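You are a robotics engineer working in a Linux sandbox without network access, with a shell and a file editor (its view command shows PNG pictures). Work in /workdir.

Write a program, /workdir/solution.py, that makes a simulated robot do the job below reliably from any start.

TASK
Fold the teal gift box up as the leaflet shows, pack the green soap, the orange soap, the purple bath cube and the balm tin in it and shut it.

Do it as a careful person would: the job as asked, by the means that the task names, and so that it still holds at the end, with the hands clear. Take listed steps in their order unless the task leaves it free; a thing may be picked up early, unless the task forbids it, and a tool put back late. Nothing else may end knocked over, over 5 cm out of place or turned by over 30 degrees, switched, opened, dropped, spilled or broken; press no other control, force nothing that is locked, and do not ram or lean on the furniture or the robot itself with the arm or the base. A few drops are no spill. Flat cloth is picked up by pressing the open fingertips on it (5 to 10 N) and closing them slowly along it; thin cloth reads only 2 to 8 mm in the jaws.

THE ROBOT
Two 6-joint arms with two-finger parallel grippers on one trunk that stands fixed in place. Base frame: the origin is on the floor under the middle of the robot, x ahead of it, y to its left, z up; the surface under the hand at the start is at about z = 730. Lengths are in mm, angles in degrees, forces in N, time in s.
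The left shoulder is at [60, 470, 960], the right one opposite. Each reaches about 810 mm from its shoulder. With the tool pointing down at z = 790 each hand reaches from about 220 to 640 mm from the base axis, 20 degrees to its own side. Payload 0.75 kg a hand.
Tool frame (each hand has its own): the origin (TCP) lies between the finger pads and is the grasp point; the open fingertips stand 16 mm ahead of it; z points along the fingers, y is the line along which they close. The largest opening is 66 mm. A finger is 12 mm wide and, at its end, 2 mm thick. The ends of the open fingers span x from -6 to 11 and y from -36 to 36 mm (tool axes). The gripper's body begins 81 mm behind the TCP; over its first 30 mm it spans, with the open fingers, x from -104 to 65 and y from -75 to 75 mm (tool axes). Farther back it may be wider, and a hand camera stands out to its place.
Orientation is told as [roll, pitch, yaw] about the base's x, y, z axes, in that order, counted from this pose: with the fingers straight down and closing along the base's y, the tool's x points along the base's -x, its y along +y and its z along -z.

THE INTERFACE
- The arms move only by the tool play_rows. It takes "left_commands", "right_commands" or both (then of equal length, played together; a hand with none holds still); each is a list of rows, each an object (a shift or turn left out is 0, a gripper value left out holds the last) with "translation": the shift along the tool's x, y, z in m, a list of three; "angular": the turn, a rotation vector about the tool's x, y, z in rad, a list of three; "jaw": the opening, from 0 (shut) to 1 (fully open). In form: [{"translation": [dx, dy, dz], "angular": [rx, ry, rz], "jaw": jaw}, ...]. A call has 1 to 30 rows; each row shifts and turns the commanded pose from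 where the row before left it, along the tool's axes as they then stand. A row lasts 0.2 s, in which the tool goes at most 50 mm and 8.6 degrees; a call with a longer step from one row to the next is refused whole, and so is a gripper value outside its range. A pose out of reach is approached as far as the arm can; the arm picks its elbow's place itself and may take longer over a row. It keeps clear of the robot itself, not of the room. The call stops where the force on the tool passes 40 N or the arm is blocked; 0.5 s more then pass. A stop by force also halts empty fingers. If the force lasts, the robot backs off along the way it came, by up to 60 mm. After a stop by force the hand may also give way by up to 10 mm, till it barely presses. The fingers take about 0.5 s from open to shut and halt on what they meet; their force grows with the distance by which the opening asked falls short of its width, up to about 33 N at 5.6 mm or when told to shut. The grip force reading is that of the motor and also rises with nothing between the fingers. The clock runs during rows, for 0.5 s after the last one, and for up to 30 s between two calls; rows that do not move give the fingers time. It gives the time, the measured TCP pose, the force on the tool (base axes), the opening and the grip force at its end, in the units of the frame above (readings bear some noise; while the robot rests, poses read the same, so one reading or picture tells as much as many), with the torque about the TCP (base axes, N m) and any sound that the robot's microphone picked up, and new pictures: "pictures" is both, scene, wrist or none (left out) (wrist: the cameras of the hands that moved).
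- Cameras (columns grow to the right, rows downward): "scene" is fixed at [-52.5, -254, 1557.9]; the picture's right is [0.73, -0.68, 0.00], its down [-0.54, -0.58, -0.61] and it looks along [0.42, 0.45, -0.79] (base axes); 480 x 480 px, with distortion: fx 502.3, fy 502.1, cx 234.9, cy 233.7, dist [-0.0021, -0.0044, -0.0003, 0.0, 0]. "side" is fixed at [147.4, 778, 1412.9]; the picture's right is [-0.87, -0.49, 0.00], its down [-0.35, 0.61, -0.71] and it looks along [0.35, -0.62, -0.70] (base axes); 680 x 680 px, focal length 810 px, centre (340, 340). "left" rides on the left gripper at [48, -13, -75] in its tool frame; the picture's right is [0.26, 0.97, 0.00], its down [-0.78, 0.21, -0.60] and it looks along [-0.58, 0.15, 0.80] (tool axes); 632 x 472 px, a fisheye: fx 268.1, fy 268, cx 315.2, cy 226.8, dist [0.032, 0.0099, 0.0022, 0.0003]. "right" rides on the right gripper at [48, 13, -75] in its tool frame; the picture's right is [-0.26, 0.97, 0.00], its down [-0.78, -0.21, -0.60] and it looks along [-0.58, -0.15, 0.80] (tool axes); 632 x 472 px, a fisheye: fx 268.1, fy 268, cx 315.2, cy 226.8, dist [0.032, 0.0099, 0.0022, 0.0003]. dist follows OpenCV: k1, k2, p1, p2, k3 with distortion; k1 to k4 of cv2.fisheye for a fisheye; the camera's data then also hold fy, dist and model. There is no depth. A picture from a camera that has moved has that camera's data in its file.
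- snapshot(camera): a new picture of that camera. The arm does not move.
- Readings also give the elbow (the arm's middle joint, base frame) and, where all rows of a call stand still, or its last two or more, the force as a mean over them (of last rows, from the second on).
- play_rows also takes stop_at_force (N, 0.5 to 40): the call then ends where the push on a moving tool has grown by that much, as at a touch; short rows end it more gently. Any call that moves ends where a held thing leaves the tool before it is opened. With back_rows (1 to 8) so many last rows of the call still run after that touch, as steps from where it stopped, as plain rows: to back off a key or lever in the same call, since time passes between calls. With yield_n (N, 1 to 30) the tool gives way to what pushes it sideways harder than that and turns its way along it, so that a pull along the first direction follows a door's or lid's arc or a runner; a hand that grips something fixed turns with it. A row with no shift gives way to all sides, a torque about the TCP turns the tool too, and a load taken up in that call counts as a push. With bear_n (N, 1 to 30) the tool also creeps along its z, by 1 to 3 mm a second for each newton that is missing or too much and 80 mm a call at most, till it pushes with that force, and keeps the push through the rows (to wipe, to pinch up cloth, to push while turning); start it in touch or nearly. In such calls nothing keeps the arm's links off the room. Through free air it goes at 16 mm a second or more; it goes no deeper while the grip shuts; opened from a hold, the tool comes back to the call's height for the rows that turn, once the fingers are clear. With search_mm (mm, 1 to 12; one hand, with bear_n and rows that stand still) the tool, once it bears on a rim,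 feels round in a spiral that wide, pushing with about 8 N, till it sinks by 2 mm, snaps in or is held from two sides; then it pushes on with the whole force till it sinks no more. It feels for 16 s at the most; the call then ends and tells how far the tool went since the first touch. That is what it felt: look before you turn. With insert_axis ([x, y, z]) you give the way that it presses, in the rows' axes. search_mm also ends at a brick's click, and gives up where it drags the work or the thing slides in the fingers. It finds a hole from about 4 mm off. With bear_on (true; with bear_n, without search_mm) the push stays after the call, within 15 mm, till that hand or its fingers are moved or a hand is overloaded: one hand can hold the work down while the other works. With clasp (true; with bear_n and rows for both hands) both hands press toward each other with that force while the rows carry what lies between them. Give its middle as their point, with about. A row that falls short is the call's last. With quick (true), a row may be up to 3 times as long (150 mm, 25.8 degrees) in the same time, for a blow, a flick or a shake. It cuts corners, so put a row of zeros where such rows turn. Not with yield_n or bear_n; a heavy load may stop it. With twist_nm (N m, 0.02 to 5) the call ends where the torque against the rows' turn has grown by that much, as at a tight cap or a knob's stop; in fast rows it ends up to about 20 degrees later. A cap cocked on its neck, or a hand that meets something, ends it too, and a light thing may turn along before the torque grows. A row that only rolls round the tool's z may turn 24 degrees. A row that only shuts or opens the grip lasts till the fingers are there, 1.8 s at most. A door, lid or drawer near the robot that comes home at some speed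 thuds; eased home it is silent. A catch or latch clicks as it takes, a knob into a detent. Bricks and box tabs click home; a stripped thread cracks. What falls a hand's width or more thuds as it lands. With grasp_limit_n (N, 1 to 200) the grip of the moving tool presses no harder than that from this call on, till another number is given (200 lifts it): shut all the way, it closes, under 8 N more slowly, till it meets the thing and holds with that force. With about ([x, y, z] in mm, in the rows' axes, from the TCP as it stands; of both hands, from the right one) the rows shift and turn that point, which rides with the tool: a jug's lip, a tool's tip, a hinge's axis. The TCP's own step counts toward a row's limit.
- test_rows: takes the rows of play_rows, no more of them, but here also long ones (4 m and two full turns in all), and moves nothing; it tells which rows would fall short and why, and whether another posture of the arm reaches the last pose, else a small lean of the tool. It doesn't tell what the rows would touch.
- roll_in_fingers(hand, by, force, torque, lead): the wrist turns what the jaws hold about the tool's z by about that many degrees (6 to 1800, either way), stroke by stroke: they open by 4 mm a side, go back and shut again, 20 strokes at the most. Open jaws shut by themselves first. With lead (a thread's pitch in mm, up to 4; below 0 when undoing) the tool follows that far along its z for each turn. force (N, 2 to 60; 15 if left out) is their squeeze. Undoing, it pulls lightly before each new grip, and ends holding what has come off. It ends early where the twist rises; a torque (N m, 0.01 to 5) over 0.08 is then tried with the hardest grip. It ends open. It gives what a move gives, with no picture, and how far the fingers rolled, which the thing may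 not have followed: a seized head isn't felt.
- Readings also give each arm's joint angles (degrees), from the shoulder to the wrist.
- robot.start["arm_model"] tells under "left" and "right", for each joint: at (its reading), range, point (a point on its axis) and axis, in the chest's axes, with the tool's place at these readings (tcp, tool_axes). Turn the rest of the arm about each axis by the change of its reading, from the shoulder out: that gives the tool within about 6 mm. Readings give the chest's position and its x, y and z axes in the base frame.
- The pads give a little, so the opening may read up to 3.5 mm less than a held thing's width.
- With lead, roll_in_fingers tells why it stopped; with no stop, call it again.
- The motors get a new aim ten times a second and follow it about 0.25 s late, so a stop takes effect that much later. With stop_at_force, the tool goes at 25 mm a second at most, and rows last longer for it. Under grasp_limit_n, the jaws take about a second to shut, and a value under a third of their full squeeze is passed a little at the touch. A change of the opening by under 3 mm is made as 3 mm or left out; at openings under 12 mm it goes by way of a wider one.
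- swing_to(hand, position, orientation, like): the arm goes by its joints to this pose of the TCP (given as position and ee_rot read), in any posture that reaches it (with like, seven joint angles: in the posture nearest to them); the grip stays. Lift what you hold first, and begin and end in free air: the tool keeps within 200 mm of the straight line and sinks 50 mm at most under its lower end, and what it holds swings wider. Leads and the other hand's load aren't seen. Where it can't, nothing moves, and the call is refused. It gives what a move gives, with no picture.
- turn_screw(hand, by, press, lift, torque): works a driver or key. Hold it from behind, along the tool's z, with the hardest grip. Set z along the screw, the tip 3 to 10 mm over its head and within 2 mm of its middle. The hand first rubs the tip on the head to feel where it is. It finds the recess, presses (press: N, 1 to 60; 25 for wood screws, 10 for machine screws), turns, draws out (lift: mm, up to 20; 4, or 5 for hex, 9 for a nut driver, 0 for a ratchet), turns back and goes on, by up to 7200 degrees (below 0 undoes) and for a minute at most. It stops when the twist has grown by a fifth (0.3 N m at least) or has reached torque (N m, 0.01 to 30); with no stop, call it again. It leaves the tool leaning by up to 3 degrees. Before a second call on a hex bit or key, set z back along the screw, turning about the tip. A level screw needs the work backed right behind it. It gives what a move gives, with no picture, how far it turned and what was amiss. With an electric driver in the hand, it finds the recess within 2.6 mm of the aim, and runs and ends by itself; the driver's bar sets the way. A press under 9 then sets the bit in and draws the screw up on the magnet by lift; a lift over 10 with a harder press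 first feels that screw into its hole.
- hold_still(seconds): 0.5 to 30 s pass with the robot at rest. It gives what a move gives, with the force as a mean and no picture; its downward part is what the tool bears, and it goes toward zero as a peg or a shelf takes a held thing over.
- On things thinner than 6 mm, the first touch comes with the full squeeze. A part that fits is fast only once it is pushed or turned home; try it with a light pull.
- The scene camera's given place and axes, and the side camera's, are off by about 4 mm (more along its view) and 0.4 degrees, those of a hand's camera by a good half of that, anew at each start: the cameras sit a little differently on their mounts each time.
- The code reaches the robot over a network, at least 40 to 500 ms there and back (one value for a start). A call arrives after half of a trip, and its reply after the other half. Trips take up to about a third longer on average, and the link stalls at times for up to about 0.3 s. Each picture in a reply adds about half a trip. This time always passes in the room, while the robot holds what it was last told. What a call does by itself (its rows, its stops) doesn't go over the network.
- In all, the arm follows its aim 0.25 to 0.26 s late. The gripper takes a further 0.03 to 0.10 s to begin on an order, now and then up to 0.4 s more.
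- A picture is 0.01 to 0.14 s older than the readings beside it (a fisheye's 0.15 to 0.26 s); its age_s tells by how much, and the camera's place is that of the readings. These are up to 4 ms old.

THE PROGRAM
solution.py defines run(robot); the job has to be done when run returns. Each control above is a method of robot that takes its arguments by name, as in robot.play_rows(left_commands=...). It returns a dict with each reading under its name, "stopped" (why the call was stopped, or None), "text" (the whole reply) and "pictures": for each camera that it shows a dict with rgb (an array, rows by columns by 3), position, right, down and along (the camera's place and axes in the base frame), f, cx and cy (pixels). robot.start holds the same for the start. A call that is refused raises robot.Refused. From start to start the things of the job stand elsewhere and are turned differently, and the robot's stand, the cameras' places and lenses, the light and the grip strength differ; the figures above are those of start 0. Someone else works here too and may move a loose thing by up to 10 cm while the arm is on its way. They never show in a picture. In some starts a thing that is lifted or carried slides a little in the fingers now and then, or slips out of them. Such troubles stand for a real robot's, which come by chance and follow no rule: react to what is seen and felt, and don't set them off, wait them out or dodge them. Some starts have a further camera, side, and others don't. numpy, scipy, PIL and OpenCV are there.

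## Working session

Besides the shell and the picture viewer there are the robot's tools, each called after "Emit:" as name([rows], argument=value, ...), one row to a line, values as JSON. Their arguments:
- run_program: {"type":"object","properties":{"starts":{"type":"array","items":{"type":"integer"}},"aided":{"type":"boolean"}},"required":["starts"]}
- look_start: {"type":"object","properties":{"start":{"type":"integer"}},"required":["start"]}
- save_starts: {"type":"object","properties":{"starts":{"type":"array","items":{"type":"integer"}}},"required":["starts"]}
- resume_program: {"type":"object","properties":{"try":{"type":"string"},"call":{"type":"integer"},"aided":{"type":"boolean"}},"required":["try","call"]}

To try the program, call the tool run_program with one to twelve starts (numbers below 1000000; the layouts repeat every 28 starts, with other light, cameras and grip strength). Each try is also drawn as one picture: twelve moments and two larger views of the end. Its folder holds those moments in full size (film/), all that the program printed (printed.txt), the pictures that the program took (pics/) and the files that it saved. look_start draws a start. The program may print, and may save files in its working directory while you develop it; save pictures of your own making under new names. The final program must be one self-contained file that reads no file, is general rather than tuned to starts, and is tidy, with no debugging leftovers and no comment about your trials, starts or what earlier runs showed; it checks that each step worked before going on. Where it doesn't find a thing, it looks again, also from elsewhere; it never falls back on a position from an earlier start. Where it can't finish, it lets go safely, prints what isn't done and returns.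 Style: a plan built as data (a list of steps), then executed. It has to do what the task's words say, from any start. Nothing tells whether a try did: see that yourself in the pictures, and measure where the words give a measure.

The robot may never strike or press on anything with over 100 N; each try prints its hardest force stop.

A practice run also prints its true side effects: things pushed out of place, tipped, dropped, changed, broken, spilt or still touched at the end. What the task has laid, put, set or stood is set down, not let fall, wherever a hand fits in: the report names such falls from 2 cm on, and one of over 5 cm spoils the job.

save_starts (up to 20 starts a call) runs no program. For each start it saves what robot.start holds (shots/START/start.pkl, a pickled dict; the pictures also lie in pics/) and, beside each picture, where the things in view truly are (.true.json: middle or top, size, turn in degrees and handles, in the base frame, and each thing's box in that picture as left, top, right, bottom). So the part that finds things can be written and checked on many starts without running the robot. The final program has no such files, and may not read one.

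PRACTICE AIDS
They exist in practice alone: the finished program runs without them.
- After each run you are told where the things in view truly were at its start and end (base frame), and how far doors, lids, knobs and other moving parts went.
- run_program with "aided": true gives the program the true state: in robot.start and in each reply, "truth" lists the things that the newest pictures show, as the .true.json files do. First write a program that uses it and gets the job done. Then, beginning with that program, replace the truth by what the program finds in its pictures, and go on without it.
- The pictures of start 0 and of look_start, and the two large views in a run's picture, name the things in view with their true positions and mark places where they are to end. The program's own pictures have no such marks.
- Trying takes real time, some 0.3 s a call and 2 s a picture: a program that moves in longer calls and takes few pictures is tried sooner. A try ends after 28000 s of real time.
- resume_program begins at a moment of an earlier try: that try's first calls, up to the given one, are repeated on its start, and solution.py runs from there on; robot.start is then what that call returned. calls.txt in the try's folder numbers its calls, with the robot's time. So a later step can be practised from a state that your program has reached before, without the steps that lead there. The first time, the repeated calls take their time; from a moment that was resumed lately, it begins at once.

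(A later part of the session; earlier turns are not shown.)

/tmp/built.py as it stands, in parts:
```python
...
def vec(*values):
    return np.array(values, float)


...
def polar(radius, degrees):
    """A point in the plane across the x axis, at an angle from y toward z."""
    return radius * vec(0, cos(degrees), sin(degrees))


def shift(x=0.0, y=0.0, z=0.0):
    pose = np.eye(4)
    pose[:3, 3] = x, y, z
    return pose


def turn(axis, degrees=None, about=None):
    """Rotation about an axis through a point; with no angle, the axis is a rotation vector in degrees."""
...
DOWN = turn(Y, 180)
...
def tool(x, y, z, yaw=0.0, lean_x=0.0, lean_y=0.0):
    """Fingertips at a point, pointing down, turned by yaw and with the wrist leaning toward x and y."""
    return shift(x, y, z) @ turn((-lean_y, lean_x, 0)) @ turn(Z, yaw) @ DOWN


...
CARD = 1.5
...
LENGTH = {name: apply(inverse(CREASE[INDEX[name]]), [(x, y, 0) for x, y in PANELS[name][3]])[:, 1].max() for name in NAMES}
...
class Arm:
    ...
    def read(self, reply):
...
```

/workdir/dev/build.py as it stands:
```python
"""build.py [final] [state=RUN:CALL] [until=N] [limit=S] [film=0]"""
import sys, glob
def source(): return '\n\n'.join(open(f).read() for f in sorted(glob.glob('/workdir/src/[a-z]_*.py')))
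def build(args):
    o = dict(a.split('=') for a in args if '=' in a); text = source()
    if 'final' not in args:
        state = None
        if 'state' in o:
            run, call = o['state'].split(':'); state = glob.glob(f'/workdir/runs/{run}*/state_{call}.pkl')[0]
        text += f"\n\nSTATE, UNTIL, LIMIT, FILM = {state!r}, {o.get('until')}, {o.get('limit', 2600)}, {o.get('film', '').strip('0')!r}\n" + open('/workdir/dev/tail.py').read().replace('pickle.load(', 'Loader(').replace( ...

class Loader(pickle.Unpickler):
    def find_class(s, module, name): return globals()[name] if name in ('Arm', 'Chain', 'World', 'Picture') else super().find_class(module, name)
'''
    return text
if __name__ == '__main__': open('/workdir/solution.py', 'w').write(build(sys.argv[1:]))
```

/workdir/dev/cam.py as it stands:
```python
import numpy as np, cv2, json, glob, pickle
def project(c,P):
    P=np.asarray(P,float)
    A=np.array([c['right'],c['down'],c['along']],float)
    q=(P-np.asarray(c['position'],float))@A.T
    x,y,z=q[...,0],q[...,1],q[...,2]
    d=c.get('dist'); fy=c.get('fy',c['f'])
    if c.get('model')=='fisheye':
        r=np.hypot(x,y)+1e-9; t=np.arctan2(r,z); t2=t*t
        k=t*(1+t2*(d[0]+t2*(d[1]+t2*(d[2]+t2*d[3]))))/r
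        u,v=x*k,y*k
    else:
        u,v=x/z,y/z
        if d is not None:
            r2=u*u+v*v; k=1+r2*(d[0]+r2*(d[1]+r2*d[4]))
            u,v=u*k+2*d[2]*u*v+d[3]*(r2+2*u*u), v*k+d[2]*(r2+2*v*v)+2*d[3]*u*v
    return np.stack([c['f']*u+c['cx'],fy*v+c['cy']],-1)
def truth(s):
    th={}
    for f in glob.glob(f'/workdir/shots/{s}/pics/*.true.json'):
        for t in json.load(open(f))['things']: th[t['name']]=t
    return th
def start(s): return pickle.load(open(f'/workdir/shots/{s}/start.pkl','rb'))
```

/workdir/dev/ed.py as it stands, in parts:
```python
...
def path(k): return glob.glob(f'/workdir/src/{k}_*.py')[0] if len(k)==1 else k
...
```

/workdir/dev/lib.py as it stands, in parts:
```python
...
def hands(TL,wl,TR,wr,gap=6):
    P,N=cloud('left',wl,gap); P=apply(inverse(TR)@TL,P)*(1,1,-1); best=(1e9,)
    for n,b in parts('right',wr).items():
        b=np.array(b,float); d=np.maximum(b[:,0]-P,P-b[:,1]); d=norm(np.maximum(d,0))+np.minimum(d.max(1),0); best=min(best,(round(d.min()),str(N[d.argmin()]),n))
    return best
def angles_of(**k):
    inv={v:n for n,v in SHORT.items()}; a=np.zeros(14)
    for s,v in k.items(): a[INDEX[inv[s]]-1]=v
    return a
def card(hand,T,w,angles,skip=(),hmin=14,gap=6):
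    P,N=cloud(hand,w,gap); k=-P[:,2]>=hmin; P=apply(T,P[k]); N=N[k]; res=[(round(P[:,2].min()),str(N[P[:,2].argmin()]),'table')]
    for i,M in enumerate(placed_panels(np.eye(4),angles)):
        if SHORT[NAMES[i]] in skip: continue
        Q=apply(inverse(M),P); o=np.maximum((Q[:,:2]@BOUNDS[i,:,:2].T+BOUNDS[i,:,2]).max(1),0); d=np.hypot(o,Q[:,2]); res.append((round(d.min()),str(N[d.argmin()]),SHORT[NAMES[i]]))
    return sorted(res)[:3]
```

```bash
cd /workdir; cat > /tmp/t2.py <<'E'
import sys; sys.path.insert(0,'/workdir/dev')
from cam import truth
import numpy as np
for n in range(28):
    t=truth(n); out=[]
    for k,v in t.items():
        if 'centre' in v and 'gift' not in k:
            c=v['centre']; 
            if 200<c[0]<480 and -190<c[1]<130: out.append(f"{k[:7]}({c[0]:.0f},{c[1]:.0f},{c[2]-730+v['size'][2]/2:.0f})")
    print(n,*out)
print({k:v.get('size') for n in range(28) for k,v in truth(n).items() if 'size' in v})
E
python3 /tmp/t2.py
```

```text
0 green s(340,-167,26) orange (339,-47,26) purple (279,-106,26) balm ti(399,-108,26) bamboo (339,-107,8)
1 green s(302,-111,26) orange (407,-52,26) purple (326,-28,26) balm ti(383,-134,26) bamboo (355,-81,8)
2 green s(288,-146,26) orange (396,-94,26) purple (317,-65,26) balm ti(367,-175,26) bamboo (342,-120,8)
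3 green s(391,-132,26) purple (403,-47,26) balm ti(475,-143,26) bamboo (439,-95,8)
4 green s(445,-151,26)
5 orange (443,-111,26) purple (361,-130,26) bamboo (412,-163,8)
6 balm ti(327,-170,26)
7
8 green s(440,-185,26) orange (382,-80,26) purple (358,-161,26) balm ti(464,-105,26) bamboo (411,-133,8)
9 purple (406,-158,26)
10
11 orange (438,-174,26)
12
13 green s(417,-9,26) orange (357,-113,26) purple (438,-92,26) balm ti(336,-29,26) bamboo (387,-61,8)
14 green s(360,-62,26) orange (463,-123,26) purple (443,-41,26) balm ti(380,-143,26) bamboo (412,-92,8)
15 green s(330,-125,26) orange (450,-134,26) purple (395,-70,26) bamboo (390,-130,8)
16 green s(395,-92,26) purple (430,-13,26) balm ti(472,-126,26) bamboo (451,-69,8)
17 green s(426,-84,26) purple (466,-160,26) balm ti(352,-122,26) bamboo (409,-141,8)
18 green s(436,-104,26) orange (322,-144,26) purple (398,-181,26) balm ti(361,-67,26) bamboo (379,-124,8)
19 green s(463,-88,26) orange (346,-58,26) purple (388,-131,26) balm ti(421,-15,26) bamboo (404,-73,8)
20 orange (309,-102,26) purple (270,-176,26) balm ti(385,-142,26) bamboo (328,-159,8)
21 green s(346,-134,26) purple (429,-110,26) bamboo (400,-162,8)
22 green s(249,-166,27) orange (359,-117,27) purple (281,-86,28) bamboo (304,-141,9)
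23 balm ti(373,-181,26)
24 green s(410,-122,26) purple (419,-36,26) bamboo (456,-83,8)
25 green s(360,-48,26) orange (473,-10,26) purple (399,28,26) balm ti(434,-86,26) bamboo (417,-29,8)
26 orange (399,-131,26)
27
{'teal gift box': [182.0, 119.0, 2.0], 'green soap': [50.0, 33.0, 18.0], 'teal gift box inside': [156.0, 86.0], 'orange soap': [50.0, 33.0, 18.0], 'purple bath cube': [36.0, 36.0, 19.0], 'balm tin': [37.0, 37.0, 18.0], 'bamboo soap board': [170.0, 170.0, 8.0]}
```

```bash
cd /workdir; cat > /tmp/t3.py <<'E'
exec(open('/workdir/dev/lib.py').read())
def holder(x,roll=62,back=0,up=0): return shift(x,-42,54.6+up)@turn(X,roll)@turn(Z,90)@DOWN@shift(z=-back)
def ast(xp,lid,roll,opening):
    point = vec(xp, 59.6, 53.9) + polar(LENGTH["lid"] - 36, 90 + lid) + polar(CARD / 2, lid)
    return shift(*point) @ turn(X, lid + roll - 90) @ shift(y=-opening / 2) @ DOWN
def folding(flap,d=30):
    _, along, under = 36 * Y + CARD / 2 * Z + polar(d, flap) + polar(CARD / 2, flap - 90)
    return np.degrees(np.arctan2(under, along)), np.hypot(along, under)
print([np.round(folding(f)) for f in (37,60,90,118,129)])
print('holder low',card('right',holder(0),66,angles_of(rs=90,ls=90,fw=90,wt=90,iw=90,rfe=90,lfe=90,rbe=90,lbe=90,bw=90,lid=52,flap=40,rlw=90,llw=90),hmin=0))
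for xh in (-40,-25,-10,0):
  for xp in (10,25,40,55):
    print(xh,xp,*[ (lid,hands(ast(xp,lid,*folding(118)),folding(118)[1],holder(xh),66)[0],hands(ast(xp,lid,*folding(118)),folding(118)[1],holder(xh,back=30,up=4),66)[0]) for lid in (46,50,54,58)])
def at(angle): return turn(X, angle, 59.6 * Y) @ tool(87.3, 183, 30, 90, 0, 42 + angle / 9)
for xh in (-25,0,15): print(xh,[hands(at(a),0,holder(xh),66) for a in (75,89)])
E
OMP_NUM_THREADS=1 python3 /tmp/t3.py
```

```text
[array([17., 63.]), array([27., 58.]), array([40., 48.]), array([51., 36.]), array([54., 30.])]
holder low [(0, 'f1_14', 'wt'), (1, 'f-1_14', 'fw'), (1, 'f1_6', 'iw')]
-40 10 (46, -3, 9) (50, -3, 4) (54, -3, 1) (58, -8, -2)
-40 25 (46, 12, 15) (50, 12, 13) (54, 7, 12) (58, 7, 8)
-40 40 (46, 27, 28) (50, 20, 27) (54, 15, 23) (58, 11, 10)
-40 55 (46, 28, 43) (50, 21, 37) (54, 16, 23) (58, 11, 10)
-25 10 (46, -15, 9) (50, -18, 4) (54, -18, 1) (58, -18, -2)
-25 25 (46, -3, 9) (50, -3, 4) (54, -3, 1) (58, -8, -2)
-25 40 (46, 12, 15) (50, 12, 13) (54, 7, 12) (58, 7, 8)
-25 55 (46, 27, 28) (50, 20, 27) (54, 15, 23) (58, 11, 10)
-10 10 (46, -15, 9) (50, -23, 4) (54, -23, 1) (58, -23, -2)
-10 25 (46, -15, 9) (50, -18, 4) (54, -18, 1) (58, -18, -2)
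-10 40 (46, -3, 9) (50, -3, 4) (54, -3, 1) (58, -8, -2)
-10 55 (46, 12, 15) (50, 12, 13) (54, 7, 12) (58, 7, 8)
0 10 (46, -15, 9) (50, -24, 4) (54, -24, 1) (58, -24, -2)
0 25 (46, -15, 9) (50, -22, 4) (54, -22, 1) (58, -22, -2)
0 40 (46, -13, 9) (50, -13, 4) (54, -13, 1) (58, -13, -2)
0 55 (46, 2, 9) (50, 2, 4) (54, -2, 2) (58, -3, 2)
-25 [(67, 'rail', 'block'), (18, 'rail', 'block')]
0 [(67, 'rail', 'block'), (15, 'rail', 'block')]
15 [(61, 'stalk', 'block'), (14, 'body', 'block')]
```

```bash
cd /workdir; python3 dev/tr.py 054_15 | cut -c1-220 | head -70
```

```text
0 ## find the blank | @0 0 0
10 ## lift a side | @447 256 1
26 ## right side | ls=21 @447 256 2
42 ## right side | @442 256 2
58 ## right side | @431 257 1
73 ## right side | @428 258 1
89 ## right side | rs=10 @424 259 1
105 ## right side | rs=20 @413 259 1
120 ## left side | rs=86 @414 264 0
135 ## three ears | ls=86 @415 266 0
149 look r acquaint_right:1290 0.88 @341 207 -1 err[-3.4 0.6 0.1] MISS
184 FAILED Failed("a pose is out of the left arm's reach") ['turn_ears:1482', 'turn_ear:1463', 'follow:846', 'postures:826']
192 look l regain>inspect 0.88 rfe=84 rbe=84/86 lbe=78/-1~4 @328 205 2 err[-3.9 3.3 -0.1] MISS
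192 ## the last ear | lbe=78/-1~4 @328 205 2
203 look l make_room>inspect 0.87 lbe=78/-1~4 @343 209 -0 err[-4.6 2.7 -0. ] MISS
213 look l turn_ear>approach 0.90 lbe=78/-1~4 @344 206 0 err[-4.8 -1.6 -0.8] MISS
225 look l inspect 0.89 lfe=86/88 lbe=78/-1~4 @342 208 1 err[-5.1 1.1 -0.3] MISS
225 ## front | lbe=78/-1~4 @342 208 1
241 look l inspect 0.76 lbe=78/-1~4 iw=8 @343 212 0 err[-2.8 -0.5 0.2] MISS
243 look l inspect 0.75 lbe=78/-1~4 @342 212 0 err[-3.8 -1. 0. ] MISS
243 ## front | lbe=78/-1~4 @342 212 0
258 look l inspect 0.79 lbe=78/-1~4 iw=18 @340 222 -1 err[-2.4 0.2 0.1] MISS
260 look l inspect 0.88 lbe=78/-1~4 @339 223 -1 err[-3.3 0.9 0.1] MISS
260 ## front | lbe=78/-1~4 @339 223 -1
276 look l inspect 0.79 lbe=78/-1~4 iw=24 @338 235 -2 err[-2.8 -0.1 -0.5] MISS
278 look l inspect 0.89 lbe=78/-1~4 @338 236 -2 err[-3.5 0.7 -0.5] MISS
278 ## front | lbe=78/-1~4 @338 236 -2
289 look l make_room>inspect 0.89 lbe=78/-1~4 @341 203 -0 err[-5. 1.4 -0.1] MISS
291 look l hold_base>hold>approach 0.96 lbe=78/-1~4 @341 204 0 err[-5.3 1.8 0. ] MISS
297 look r start_front>approach 0.85 lbe=78/-1~4 @341 201 0 err[-6.4 -0. 0.1] MISS
309 look l inspect 0.90 lbe=78/-1~4 fw=25/27 @342 201 -0 err[-3.7 0.5 -0.2] MISS
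309 ## front | lbe=78/-1~4 @342 201 -0
321 look l inspect 0.88 lbe=78/-1~4 fw=16 iw=81 @340 202 -0 err[-3.7 -0.6 -0.1] MISS
321 ## front | lbe=78/-1~4 @340 202 -0
323 look l hold_base>hold>approach 0.92 lbe=78/-1~4 @340 204 -0 err[-4.3 0.9 -0. ] MISS
330 look r roll_over>approach 0.86 lbe=78/-1~4 @340 201 0 err[-6.4 0.8 0. ] MISS
355 look l press_tabs>approach 0.81 rfe=89 lbe=78/-1~4 fw=90 wt=56/51 iw=125 @342 153 1 err[-5.4 0.4 -0.2] TILT2 MISS
368 look l inspect 0.88 lbe=78/-1~4 @338 153 1 err[-5.5 0.1 -0.8] MISS
368 ## right lid wing | lbe=78/-1~4 @338 153 1
379 look l make_room>inspect 0.91 lbe=77/-1~4 @423 177 0 err[-5. 0.1 -0.6] MISS
381 look l lever>approach 0.77 lbe=77/-1~4 @424 176 0 err[-4.5 -1. -0.6] MISS
384 look l lever>settle 0.84 lbe=77/-1~4 @424 176 0 err[-4.4 -1. -0.6] MISS
395 look l inspect 0.86 lbe=77/-1~4 rlw=21 @416 174 2 err[-4.4 -1.6 -0.5] MISS
397 look l inspect 0.90 lbe=77/-1~4 @416 175 3 err[-4.4 -0.6 -0.4] MISS
397 ## right lid wing | lbe=77/-1~4 @416 175 3
399 look l bend>pinch>approach 0.68 lbe=77/-1~4 @416 175 2 err[-4.1 -0.8 -0.6] MISS
402 look l bend>pinch>settle 0.75 lbe=77/-1~4 @416 175 2 err[-4.9 -0.8 -0.6] MISS
405 FAILED Failed("a pose is out of the left arm's reach") ['stand_up:1438', 'bend:1406', 'follow:846', 'postures:826']
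410 look l regain>inspect 0.58 LOST lbe=77/-1~4 rlw=85/46~25 @416 175 2 err[5.1 4.2 -4.6]
412 look l regain>inspect 0.86 lbe=77/-1~9 rlw=46 @407 171 6 err[-4.4 0.2 -0.6] MISS
414 look l regain>inspect 0.82 lbe=78/-1~9 @407 171 7 err[-4.2 -0.2 -0.5] MISS
416 look l regain>inspect 0.82 lbe=77/-1~9 @407 171 6 err[-3.9 -0.2 -0.5] MISS
418 look l regain>inspect 0.92 lbe=77/-1~9 @407 171 7 err[-4. -0.5 -0.3] MISS
418 ## right lid wing | lbe=77/-1~9 @407 171 7
429 look l make_room>inspect 0.89 lbe=77/-1~9 @424 173 0 err[-4.9 0.4 0. ] MISS
431 look l make_room>inspect 0.84 lbe=77/-1~9 @424 174 -0 err[-4.9 0.8 -0. ] MISS
433 look l make_room>inspect 0.83 lbe=77/-1~9 @425 173 0 err[-4.4 0.4 0.1] MISS
435 look l make_room>inspect 0.83 lbe=77/-1~9 @425 173 0 err[-4.2 0.2 0.1] MISS
437 look l bend>pinch>approach 0.55 LOST lbe=77/-1~9 @425 173 0 err[-4.2 0.2 0.1]
440 look l pinch>approach>inspect 0.87 lbe=77/-1~8 @423 173 -0 err[-5.8 0.2 -0.1] MISS
442 look l pinch>approach>inspect 0.85 lbe=77/-1~8 @424 173 -0 err[-5.4 0.5 -0.1] MISS
444 look l pinch>approach>inspect 0.83 lbe=77/-1~8 @424 173 0 err[-4.6 0.3 0. ] MISS
446 look l pinch>approach>inspect 0.83 lbe=77/-1~8 @425 173 0 err[-4.4 0.2 0.1] MISS
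448 look l bend>pinch>approach 0.56 LOST lbe=77/-1~8 @425 173 0 err[-4.4 0.2 0.1]
451 look l bend>pinch>settle 0.63 lbe=77/-1~8 @425 173 0 err[-4.3 -0.2 0. ] MISS
460 look l inspect 0.81 lbe=77/-1~8 rlw=98/85 @418 173 -1 err[-6.5 -0.3 -1. ] MISS
462 look l inspect 0.83 lbe=77/-1~8 @419 173 -1 err[-5.7 0.2 -0.8] MISS
464 look l inspect 0.82 lbe=77/-1~8 rlw=85 @422 173 -0 err[-3.4 0.1 -0.4] MISS
466 look l inspect 0.84 lbe=77/-1~8 @422 173 -0 err[-3.4 0.1 -0.4] MISS
466 ## right lid wing | lbe=77/-1~8 @422 173 -0
```

```bash
cd /workdir; for s in 13 15 16 17 18 19 20 21; do grep -n FAILED runs/054_start$s/trace.txt | cut -c1-190 | sed "s/^[0-9]*:/$s: /" | head -8; done
```

```text
13: 325 t696 FAILED Failed('the right hand is held off its place') ['fold_front:1670', 'roll_over:1597', 'check_place:855']
13: 798 t1602 FAILED Failed("the lid's flap doesn't go in") ['shut_lid:1787', 'tuck_flap:1767']
13: 883 t1776 FAILED Failed('the left hand is held off its place') ['shut_lid:1787', 'tuck_flap:1745', 'make_room:1252', 'carry:1237', 'pinch:1152', 'settle:943', 'check_place:855']
13: 902 t1818 FAILED Failed('the left hand is held off its place') ['shut_lid:1787', 'tuck_flap:1745', 'make_room:1252', 'carry:1237', 'pinch:1152', 'settle:943', 'check_place:855']
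13: 919 t1854 FAILED Failed('the left hand is held off its place') ['shut_lid:1787', 'tuck_flap:1745', 'make_room:1252', 'carry:1237', 'pinch:1152', 'settle:943', 'check_place:855']
15: 184 t365 FAILED Failed("a pose is out of the left arm's reach") ['turn_ears:1482', 'turn_ear:1463', 'follow:846', 'postures:826']
15: 405 t811 FAILED Failed("a pose is out of the left arm's reach") ['stand_up:1438', 'bend:1406', 'follow:846', 'postures:826']
16: 76 t160 FAILED Failed("the jaws didn't shut on the card") ['stand_up:1433', 'make_room:1252', 'carry:1237', 'pinch:1162', 'grip_card:1127']
16: 739 t1567 FAILED Failed('the green soap has slipped out') ['pack:1989', 'set_down:1956']
16: 918 t1937 FAILED Failed('the left arm was stopped') ['shut_lid:1787', 'tuck_flap:1762', 'follow:847']
16: 992 t2092 FAILED Failed('the left arm was stopped') ['shut_lid:1787', 'tuck_flap:1762', 'follow:847']
16: 1073 t2264 FAILED Failed("the lid's flap doesn't go in") ['shut_lid:1787', 'tuck_flap:1767']
17: 587 t1152 FAILED Failed('the orange soap has slipped out') ['pack:1989', 'set_down:1956']
17: 664 t1286 FAILED Failed('the left arm was stopped') ['shut_lid:1787', 'tuck_flap:1762', 'follow:847']
18: 361 t768 FAILED Failed("the jaws didn't shut on the card") ['stand_up:1438', 'bend:1403', 'pinch:1162', 'grip_card:1127']
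18: 690 t1404 FAILED Failed('the left arm was stopped') ['shut_lid:1787', 'tuck_flap:1762', 'follow:847']
19: 119 t228 FAILED Failed("the jaws didn't shut on the card") ['stand_up:1438', 'bend:1403', 'pinch:1162', 'grip_card:1127']
19: 353 t732 FAILED Failed('the right hand is held off its place') ['fold_front:1670', 'roll_over:1597', 'check_place:855']
19: 563 t1136 FAILED Failed("the jaws didn't shut on the card") ['stand_up:1438', 'bend:1403', 'pinch:1162', 'grip_card:1127']
19: 659 t1313 FAILED Failed("the box isn't found") ['raise_back:1720', 'inspect:1099']
19: 717 t1463 FAILED Failed('the right hand is held off its place') ['raise_back:1704', 'hold_front:1688', 'check_place:855']
19: 771 t1585 FAILED Failed('the right hand is held off its place') ['raise_back:1704', 'hold_front:1688', 'check_place:855']
20: 403 t836 FAILED Failed("the jaws didn't shut on the card") ['stand_up:1438', 'bend:1403', 'pinch:1162', 'grip_card:1127']
20: 759 t1541 FAILED Failed('the left hand is held off its place') ['shut_lid:1787', 'tuck_flap:1745', 'make_room:1252', 'carry:1237', 'pinch:1152', 'settle:943', 'check_place:855']
20: 786 t1605 FAILED Failed('the left hand is held off its place') ['shut_lid:1787', 'tuck_flap:1745', 'make_room:1252', 'carry:1237', 'pinch:1152', 'settle:943', 'check_place:855']
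20: 811 t1665 FAILED Failed('the left hand is held off its place') ['shut_lid:1787', 'tuck_flap:1745', 'make_room:1252', 'carry:1237', 'pinch:1152', 'settle:943', 'check_place:855']
20: 830 t1711 FAILED Failed('the left hand is held off its place') ['shut_lid:1787', 'tuck_flap:1745', 'make_room:1252', 'carry:1237', 'pinch:1152', 'settle:943', 'check_place:855']
21: 50 t94 FAILED Failed("the jaws didn't shut on the card") ['stand_up:1433', 'make_room:1252', 'carry:1237', 'pinch:1162', 'grip_card:1127']
21: 323 t645 FAILED Failed("the inner wall wasn't caught") ['fold_front:1670', 'roll_over:1601']
```

```bash
cd /workdir; for a in "16 69 84" "18 354 367" "19 112 125" "19 556 568" "20 396 409" "21 43 56"; do set -- $a; echo "--- $1"; python3 dev/tr.py 054_$1 $2 $3 | grep -v 'park\|let_go\|>tr ' | cut -c1-150; done
```

```text
--- 16
69 look l inspect 0.99 rs=20 @356 258 40 moved[-8.2 -5.5 -0.2] err[-6.3 -2.7 -0.1]
69 ## stand up the right side | @356 258 40
70 L pinch>app 14 [123 0 43][0 0 -90] e[3 0 -1] F[2 -2 4] w56.8
71 look l carry>pinch>approach 0.98 @355 257 40 moved[-1.1 -0.8 -0.1] err[-7.4 -3.5 -0.2]
72 L make_room>carry>pinch:1151 1 [121 1 42][0 0 -90] e[1 1 -1] F[6 -10 -5] w56.8
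73 L carry>pinch>settle 7 [120 0 3][0 0 -90] e[0 0 -1] F[2 -2 4] w56.8
74 look l carry>pinch>settle 1.00 @355 258 40 moved[-0.1 0.1 -0. ] err[-7.5 -3.4 -0.2]
75 L make_room>carry>pinch:1161 15 [91 0 37][0 0 -90] e[0 0 -1] F[6 -10 -4] w5.8
76 L carry>pinch>grip_card 1 [91 0 37][0 0 -90] e[0 0 -1] F[6 -9 -4] w5.8
76 FAILED Failed("the jaws didn't shut on the card") ['stand_up:1433', 'make_room:1252', 'carry:1237', 'pinch:1162', 'grip_card']
81 look l regain>inspect 0.88 rs=21/35 @330 241 38 moved[-24.8 -16.2 -1.6] err[-6.3 -0.7 0.3] MISS
81 ## stand up the right side | rs=21/35 @330 241 38
82 L pinch>app 14 [120 -1 43][0 0 -90] e[0 -1 -2] F[1 -3 6] w56.8
83 look l carry>pinch>approach 0.60 rs=21/35 @326 237 38 moved[-3.8 -4. -0.5] err[-10.1 -4.6 -0.2] MISS
84 L make_room>carry>pinch:1151 1 [119 1 42][0 0 -90] e[-1 1 -3] F[3 -2 2] w56.8
--- 18
354 L pinch>app 12 [115 187 40][0 0 -90] e[1 0 0] F[3 -2 4] w49.0
355 look l bend>pinch>approach 0.75 @427 178 2 moved[-0.3 0.8 -0.1] err[2.9 0.5 -0.1]
356 L bend>pinch:1151 1 [115 186 39][0 0 -90] e[0 -1 -1] F[8 -3 -5] w49.0
357 L bend>pinch>settle 6 [113 187 3][0 0 -90] e[-1 1 -1] F[-3 0 3] w49.0
358 look l bend>pinch>settle 0.84 @427 178 2 moved[0.1 0.1 -0. ] err[3. 0.6 -0.1]
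359 L bend>pinch>settle 3 [113 187 2][0 0 -90] e[-2 1 -2] F[-10 3 4] w49.0
360 L bend>pinch:1161 16 [87 185 35][0 0 -90] e[-1 -2 0] F[13 -3 -4] w6.5
361 L bend>pinch>grip_card 1 [87 185 35][0 0 -90] e[0 -2 0] F[12 -4 -4] w6.5
361 FAILED Failed("the jaws didn't shut on the card") ['stand_up:1438', 'bend:1403', 'pinch:1162', 'grip_card']
366 look l regain>inspect 0.94 rlw=19/31 @406 170 3 moved[-21. -7.7 1.5] err[4. -3. -0.6] MISS
366 ## stand up the right lid wing | rlw=19/31 @406 170 3
367 L pinch>app 17 [91 -1 81][0 0 90] e[0 -1 1] F[2 -1 4] w24.5
--- 19
112 L pinch>app 11 [-119 -1 43][0 0 90] e[2 -1 0] F[2 -1 5] w56.6
113 look l bend>pinch>approach 0.97 @414 244 -2 moved[-1. 1.7 -0.3] err[2.2 -8.5 -0. ]
114 L bend>pinch:1151 1 [-118 -1 44][0 0 90] e[2 -1 0] F[6 -5 -6] w56.6
115 L bend>pinch>settle 7 [-119 0 4][0 0 90] e[1 0 1] F[1 -1 4] w56.6
116 look l bend>pinch>settle 0.93 @414 244 -2 moved[0. -0. 0.] err[2.2 -8.5 -0. ]
117 L bend>pinch>settle 3 [-119 0 3][0 0 90] e[1 0 0] F[3 -3 3] w56.6
118 L bend>pinch:1161 15 [-93 0 38][0 0 90] e[-2 0 0] F[-8 5 2] w5.5
119 L bend>pinch>grip_card 1 [-93 0 38][0 0 90] e[-2 0 0] F[-7 5 2] w5.5
119 FAILED Failed("the jaws didn't shut on the card") ['stand_up:1438', 'bend:1403', 'pinch:1162', 'grip_card']
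124 look l regain>inspect 0.73 ls=21/35~30 @445 249 -1 moved[31. 4.3 0.9] err[0.2 -5.2 -0.1]
--- 19
556 look l inspect 0.82 @421 168 3 moved[-0.2 0.5 0.1] err[0.1 -5.2 -0.6]
556 ## stand up the lid flap | @421 168 3
557 L pinch>app 8 [-1 252 43][0 0 0] e[-1 1 0] F[1 0 4] w50.0
558 look l bend>pinch>approach 0.92 @421 168 4 moved[-0.5 0.1 0.2] err[-0.4 -5.2 -0.5]
559 L bend>pinch:1151 1 [0 250 43][0 0 0] e[0 0 0] F[5 -2 2] w50.0
560 L bend>pinch>settle 6 [-1 251 4][0 0 0] e[-1 0 0] F[0 -1 6] w50.0
561 look l bend>pinch>settle 0.95 @421 168 4 moved[0.1 0.2 -0. ] err[-0.3 -5. -0.5]
562 L bend>pinch:1161 15 [-3 225 31][0 1 0] e[-3 0 -3] F[-5 2 -2] w6.7
563 L bend>pinch>grip_card 1 [-3 225 31][0 1 0] e[-3 0 -2] F[-6 2 -2] w6.7
563 FAILED Failed("the jaws didn't shut on the card") ['stand_up:1438', 'bend:1403', 'pinch:1162', 'grip_card']
568 look l regain>inspect 0.76 flap=21/32 @421 141 3 moved[-0. -27.2 -0.3] err[-0.4 -6.2 -0.8] MISS
--- 20
396 look l bend>pinch>approach 0.71 @426 177 2 moved[-0.2 1.1 -0.1] err[5.2 -0.5 0.2]
397 L bend>pinch:1151 1 [110 184 40][0 0 -90] e[-3 -2 -3] F[1 -1 -6] w49.9
398 L bend>pinch>settle 6 [110 186 5][0 0 -90] e[-3 -1 2] F[-2 0 3] w49.9
399 look l bend>pinch>settle 0.83 @426 177 2 moved[0. 0.2 -0. ] err[5.2 -0.3 0.2]
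400 L bend>pinch>settle 3 [110 186 5][0 0 -90] e[-3 0 1] F[-6 1 4] w49.9
401 L bend>pinch>settle 3 [111 187 3][0 0 -90] e[-2 0 0] F[-11 2 3] w49.9
402 L bend>pinch:1161 15 [89 187 32][0 0 -90] e[1 1 -1] F[13 -2 -6] w6.1
403 L bend>pinch>grip_card 1 [88 187 32][0 0 -90] e[1 1 -1] F[13 -2 -5] w6.1
403 FAILED Failed("the jaws didn't shut on the card") ['stand_up:1438', 'bend:1403', 'pinch:1162', 'grip_card']
408 look l regain>inspect 0.95 rlw=23/32 @406 175 4 moved[-20.2 -1.3 1.4] err[3. 0.4 -0.4] MISS
408 ## stand up the right lid wing | rlw=23/32 @406 175 4
409 L pinch>app 18 [91 -2 79][0 0 90] e[1 -2 -1] F[3 0 3] w24.1
--- 21
43 L pinch>app 12 [-118 -3 46][0 0 90] e[1 -3 0] F[3 -1 4] w56.5
44 look l carry>pinch>approach 0.97 @454 197 -22 moved[0. 0.3 -0.1] err[-3.5 -5.6 0.4]
45 L make_room>carry>pinch:1151 1 [-118 -1 46][0 0 90] e[1 -1 -1] F[6 -3 1] w56.5
46 L carry>pinch>settle 7 [-120 0 3][0 0 90] e[0 0 0] F[2 -1 4] w56.5
47 look l carry>pinch>settle 0.99 @454 198 -22 moved[-0.1 0.3 -0. ] err[-3.6 -5.3 0.3]
48 L carry>pinch>settle 3 [-120 1 2][0 0 90] e[-1 1 -1] F[0 -1 3] w56.5
49 L make_room>carry>pinch:1161 15 [-92 2 36][0 0 90] e[-1 2 0] F[-10 2 2] w5.8
50 L carry>pinch>grip_card 1 [-92 2 36][0 0 90] e[-1 2 0] F[-12 2 1] w5.8
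50 FAILED Failed("the jaws didn't shut on the card") ['stand_up:1433', 'make_room:1252', 'carry:1237', 'pinch:1162', 'grip_card']
55 look l regain>inspect 0.82 ls=24/36 @483 193 -21 moved[28.9 -4.5 1.1] err[-1.6 -1.8 0.4] MISS
```

```bash
cd /workdir; for r in 043 044 045 046 047 048 049 050 051 052 053 054; do n=$(cat runs/${r}_start*/trace.txt 2>/dev/null | grep -E "pinch:[0-9]+ (1[0-9]) " | wc -l); f=$(cat runs/${r}_start*/trace.txt 2>/dev/null| grep -c "didn't shut"); echo $r $n $f; done; diff <(sed -n '/^def pinch/,/return grip/p' dev/src_053/g_handling.py) <(sed -n '/^def pinch/,/return grip/p' src/g_handling.py); cat runs/05[0-4]_start*/trace.txt | grep -E "pinch:[0-9]+ (1[0-9]) " | awk '{print $NF}' | sort | uniq -c | sort -k2 | tr '\n' ' '
```

```text
043 41 1
044 0 0
045 0 0
046 0 0
047 0 0
048 0 0
049 0 0
050 0 0
051 0 0
052 0 0
053 49 3
054 54 6
32c32
<     rig.follow(LEFT, poses + [crease @ grip] * 2, jaw=jaws + [0, 0])
---
>     rig.follow(LEFT, poses + [crease @ grip] * 2, jaw=jaws + [0, 0], push=[-3 * Z] * len(poses) + [0 * Z] * 2)
      2 w0.6       1 w0.7       6 w0.8      15 w0.9      12 w1.0       8 w1.1       9 w1.2       3 w1.3       4 w1.4       9 w1.5       7 w1.6       1 w1.7       2 w1.9       1 w2.0       1 w2.2       1 w2.4       2 w2.6       1 w2.7       2 w3.2       1 w3.3       2 w3.4       1 w3.7       1 w3.8       1 w5.5       2 w5.8       1 w6.1       1 w6.5       1 w6.6       1 w6.7       1 w7.0       1 w7.1       2 {} 
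```

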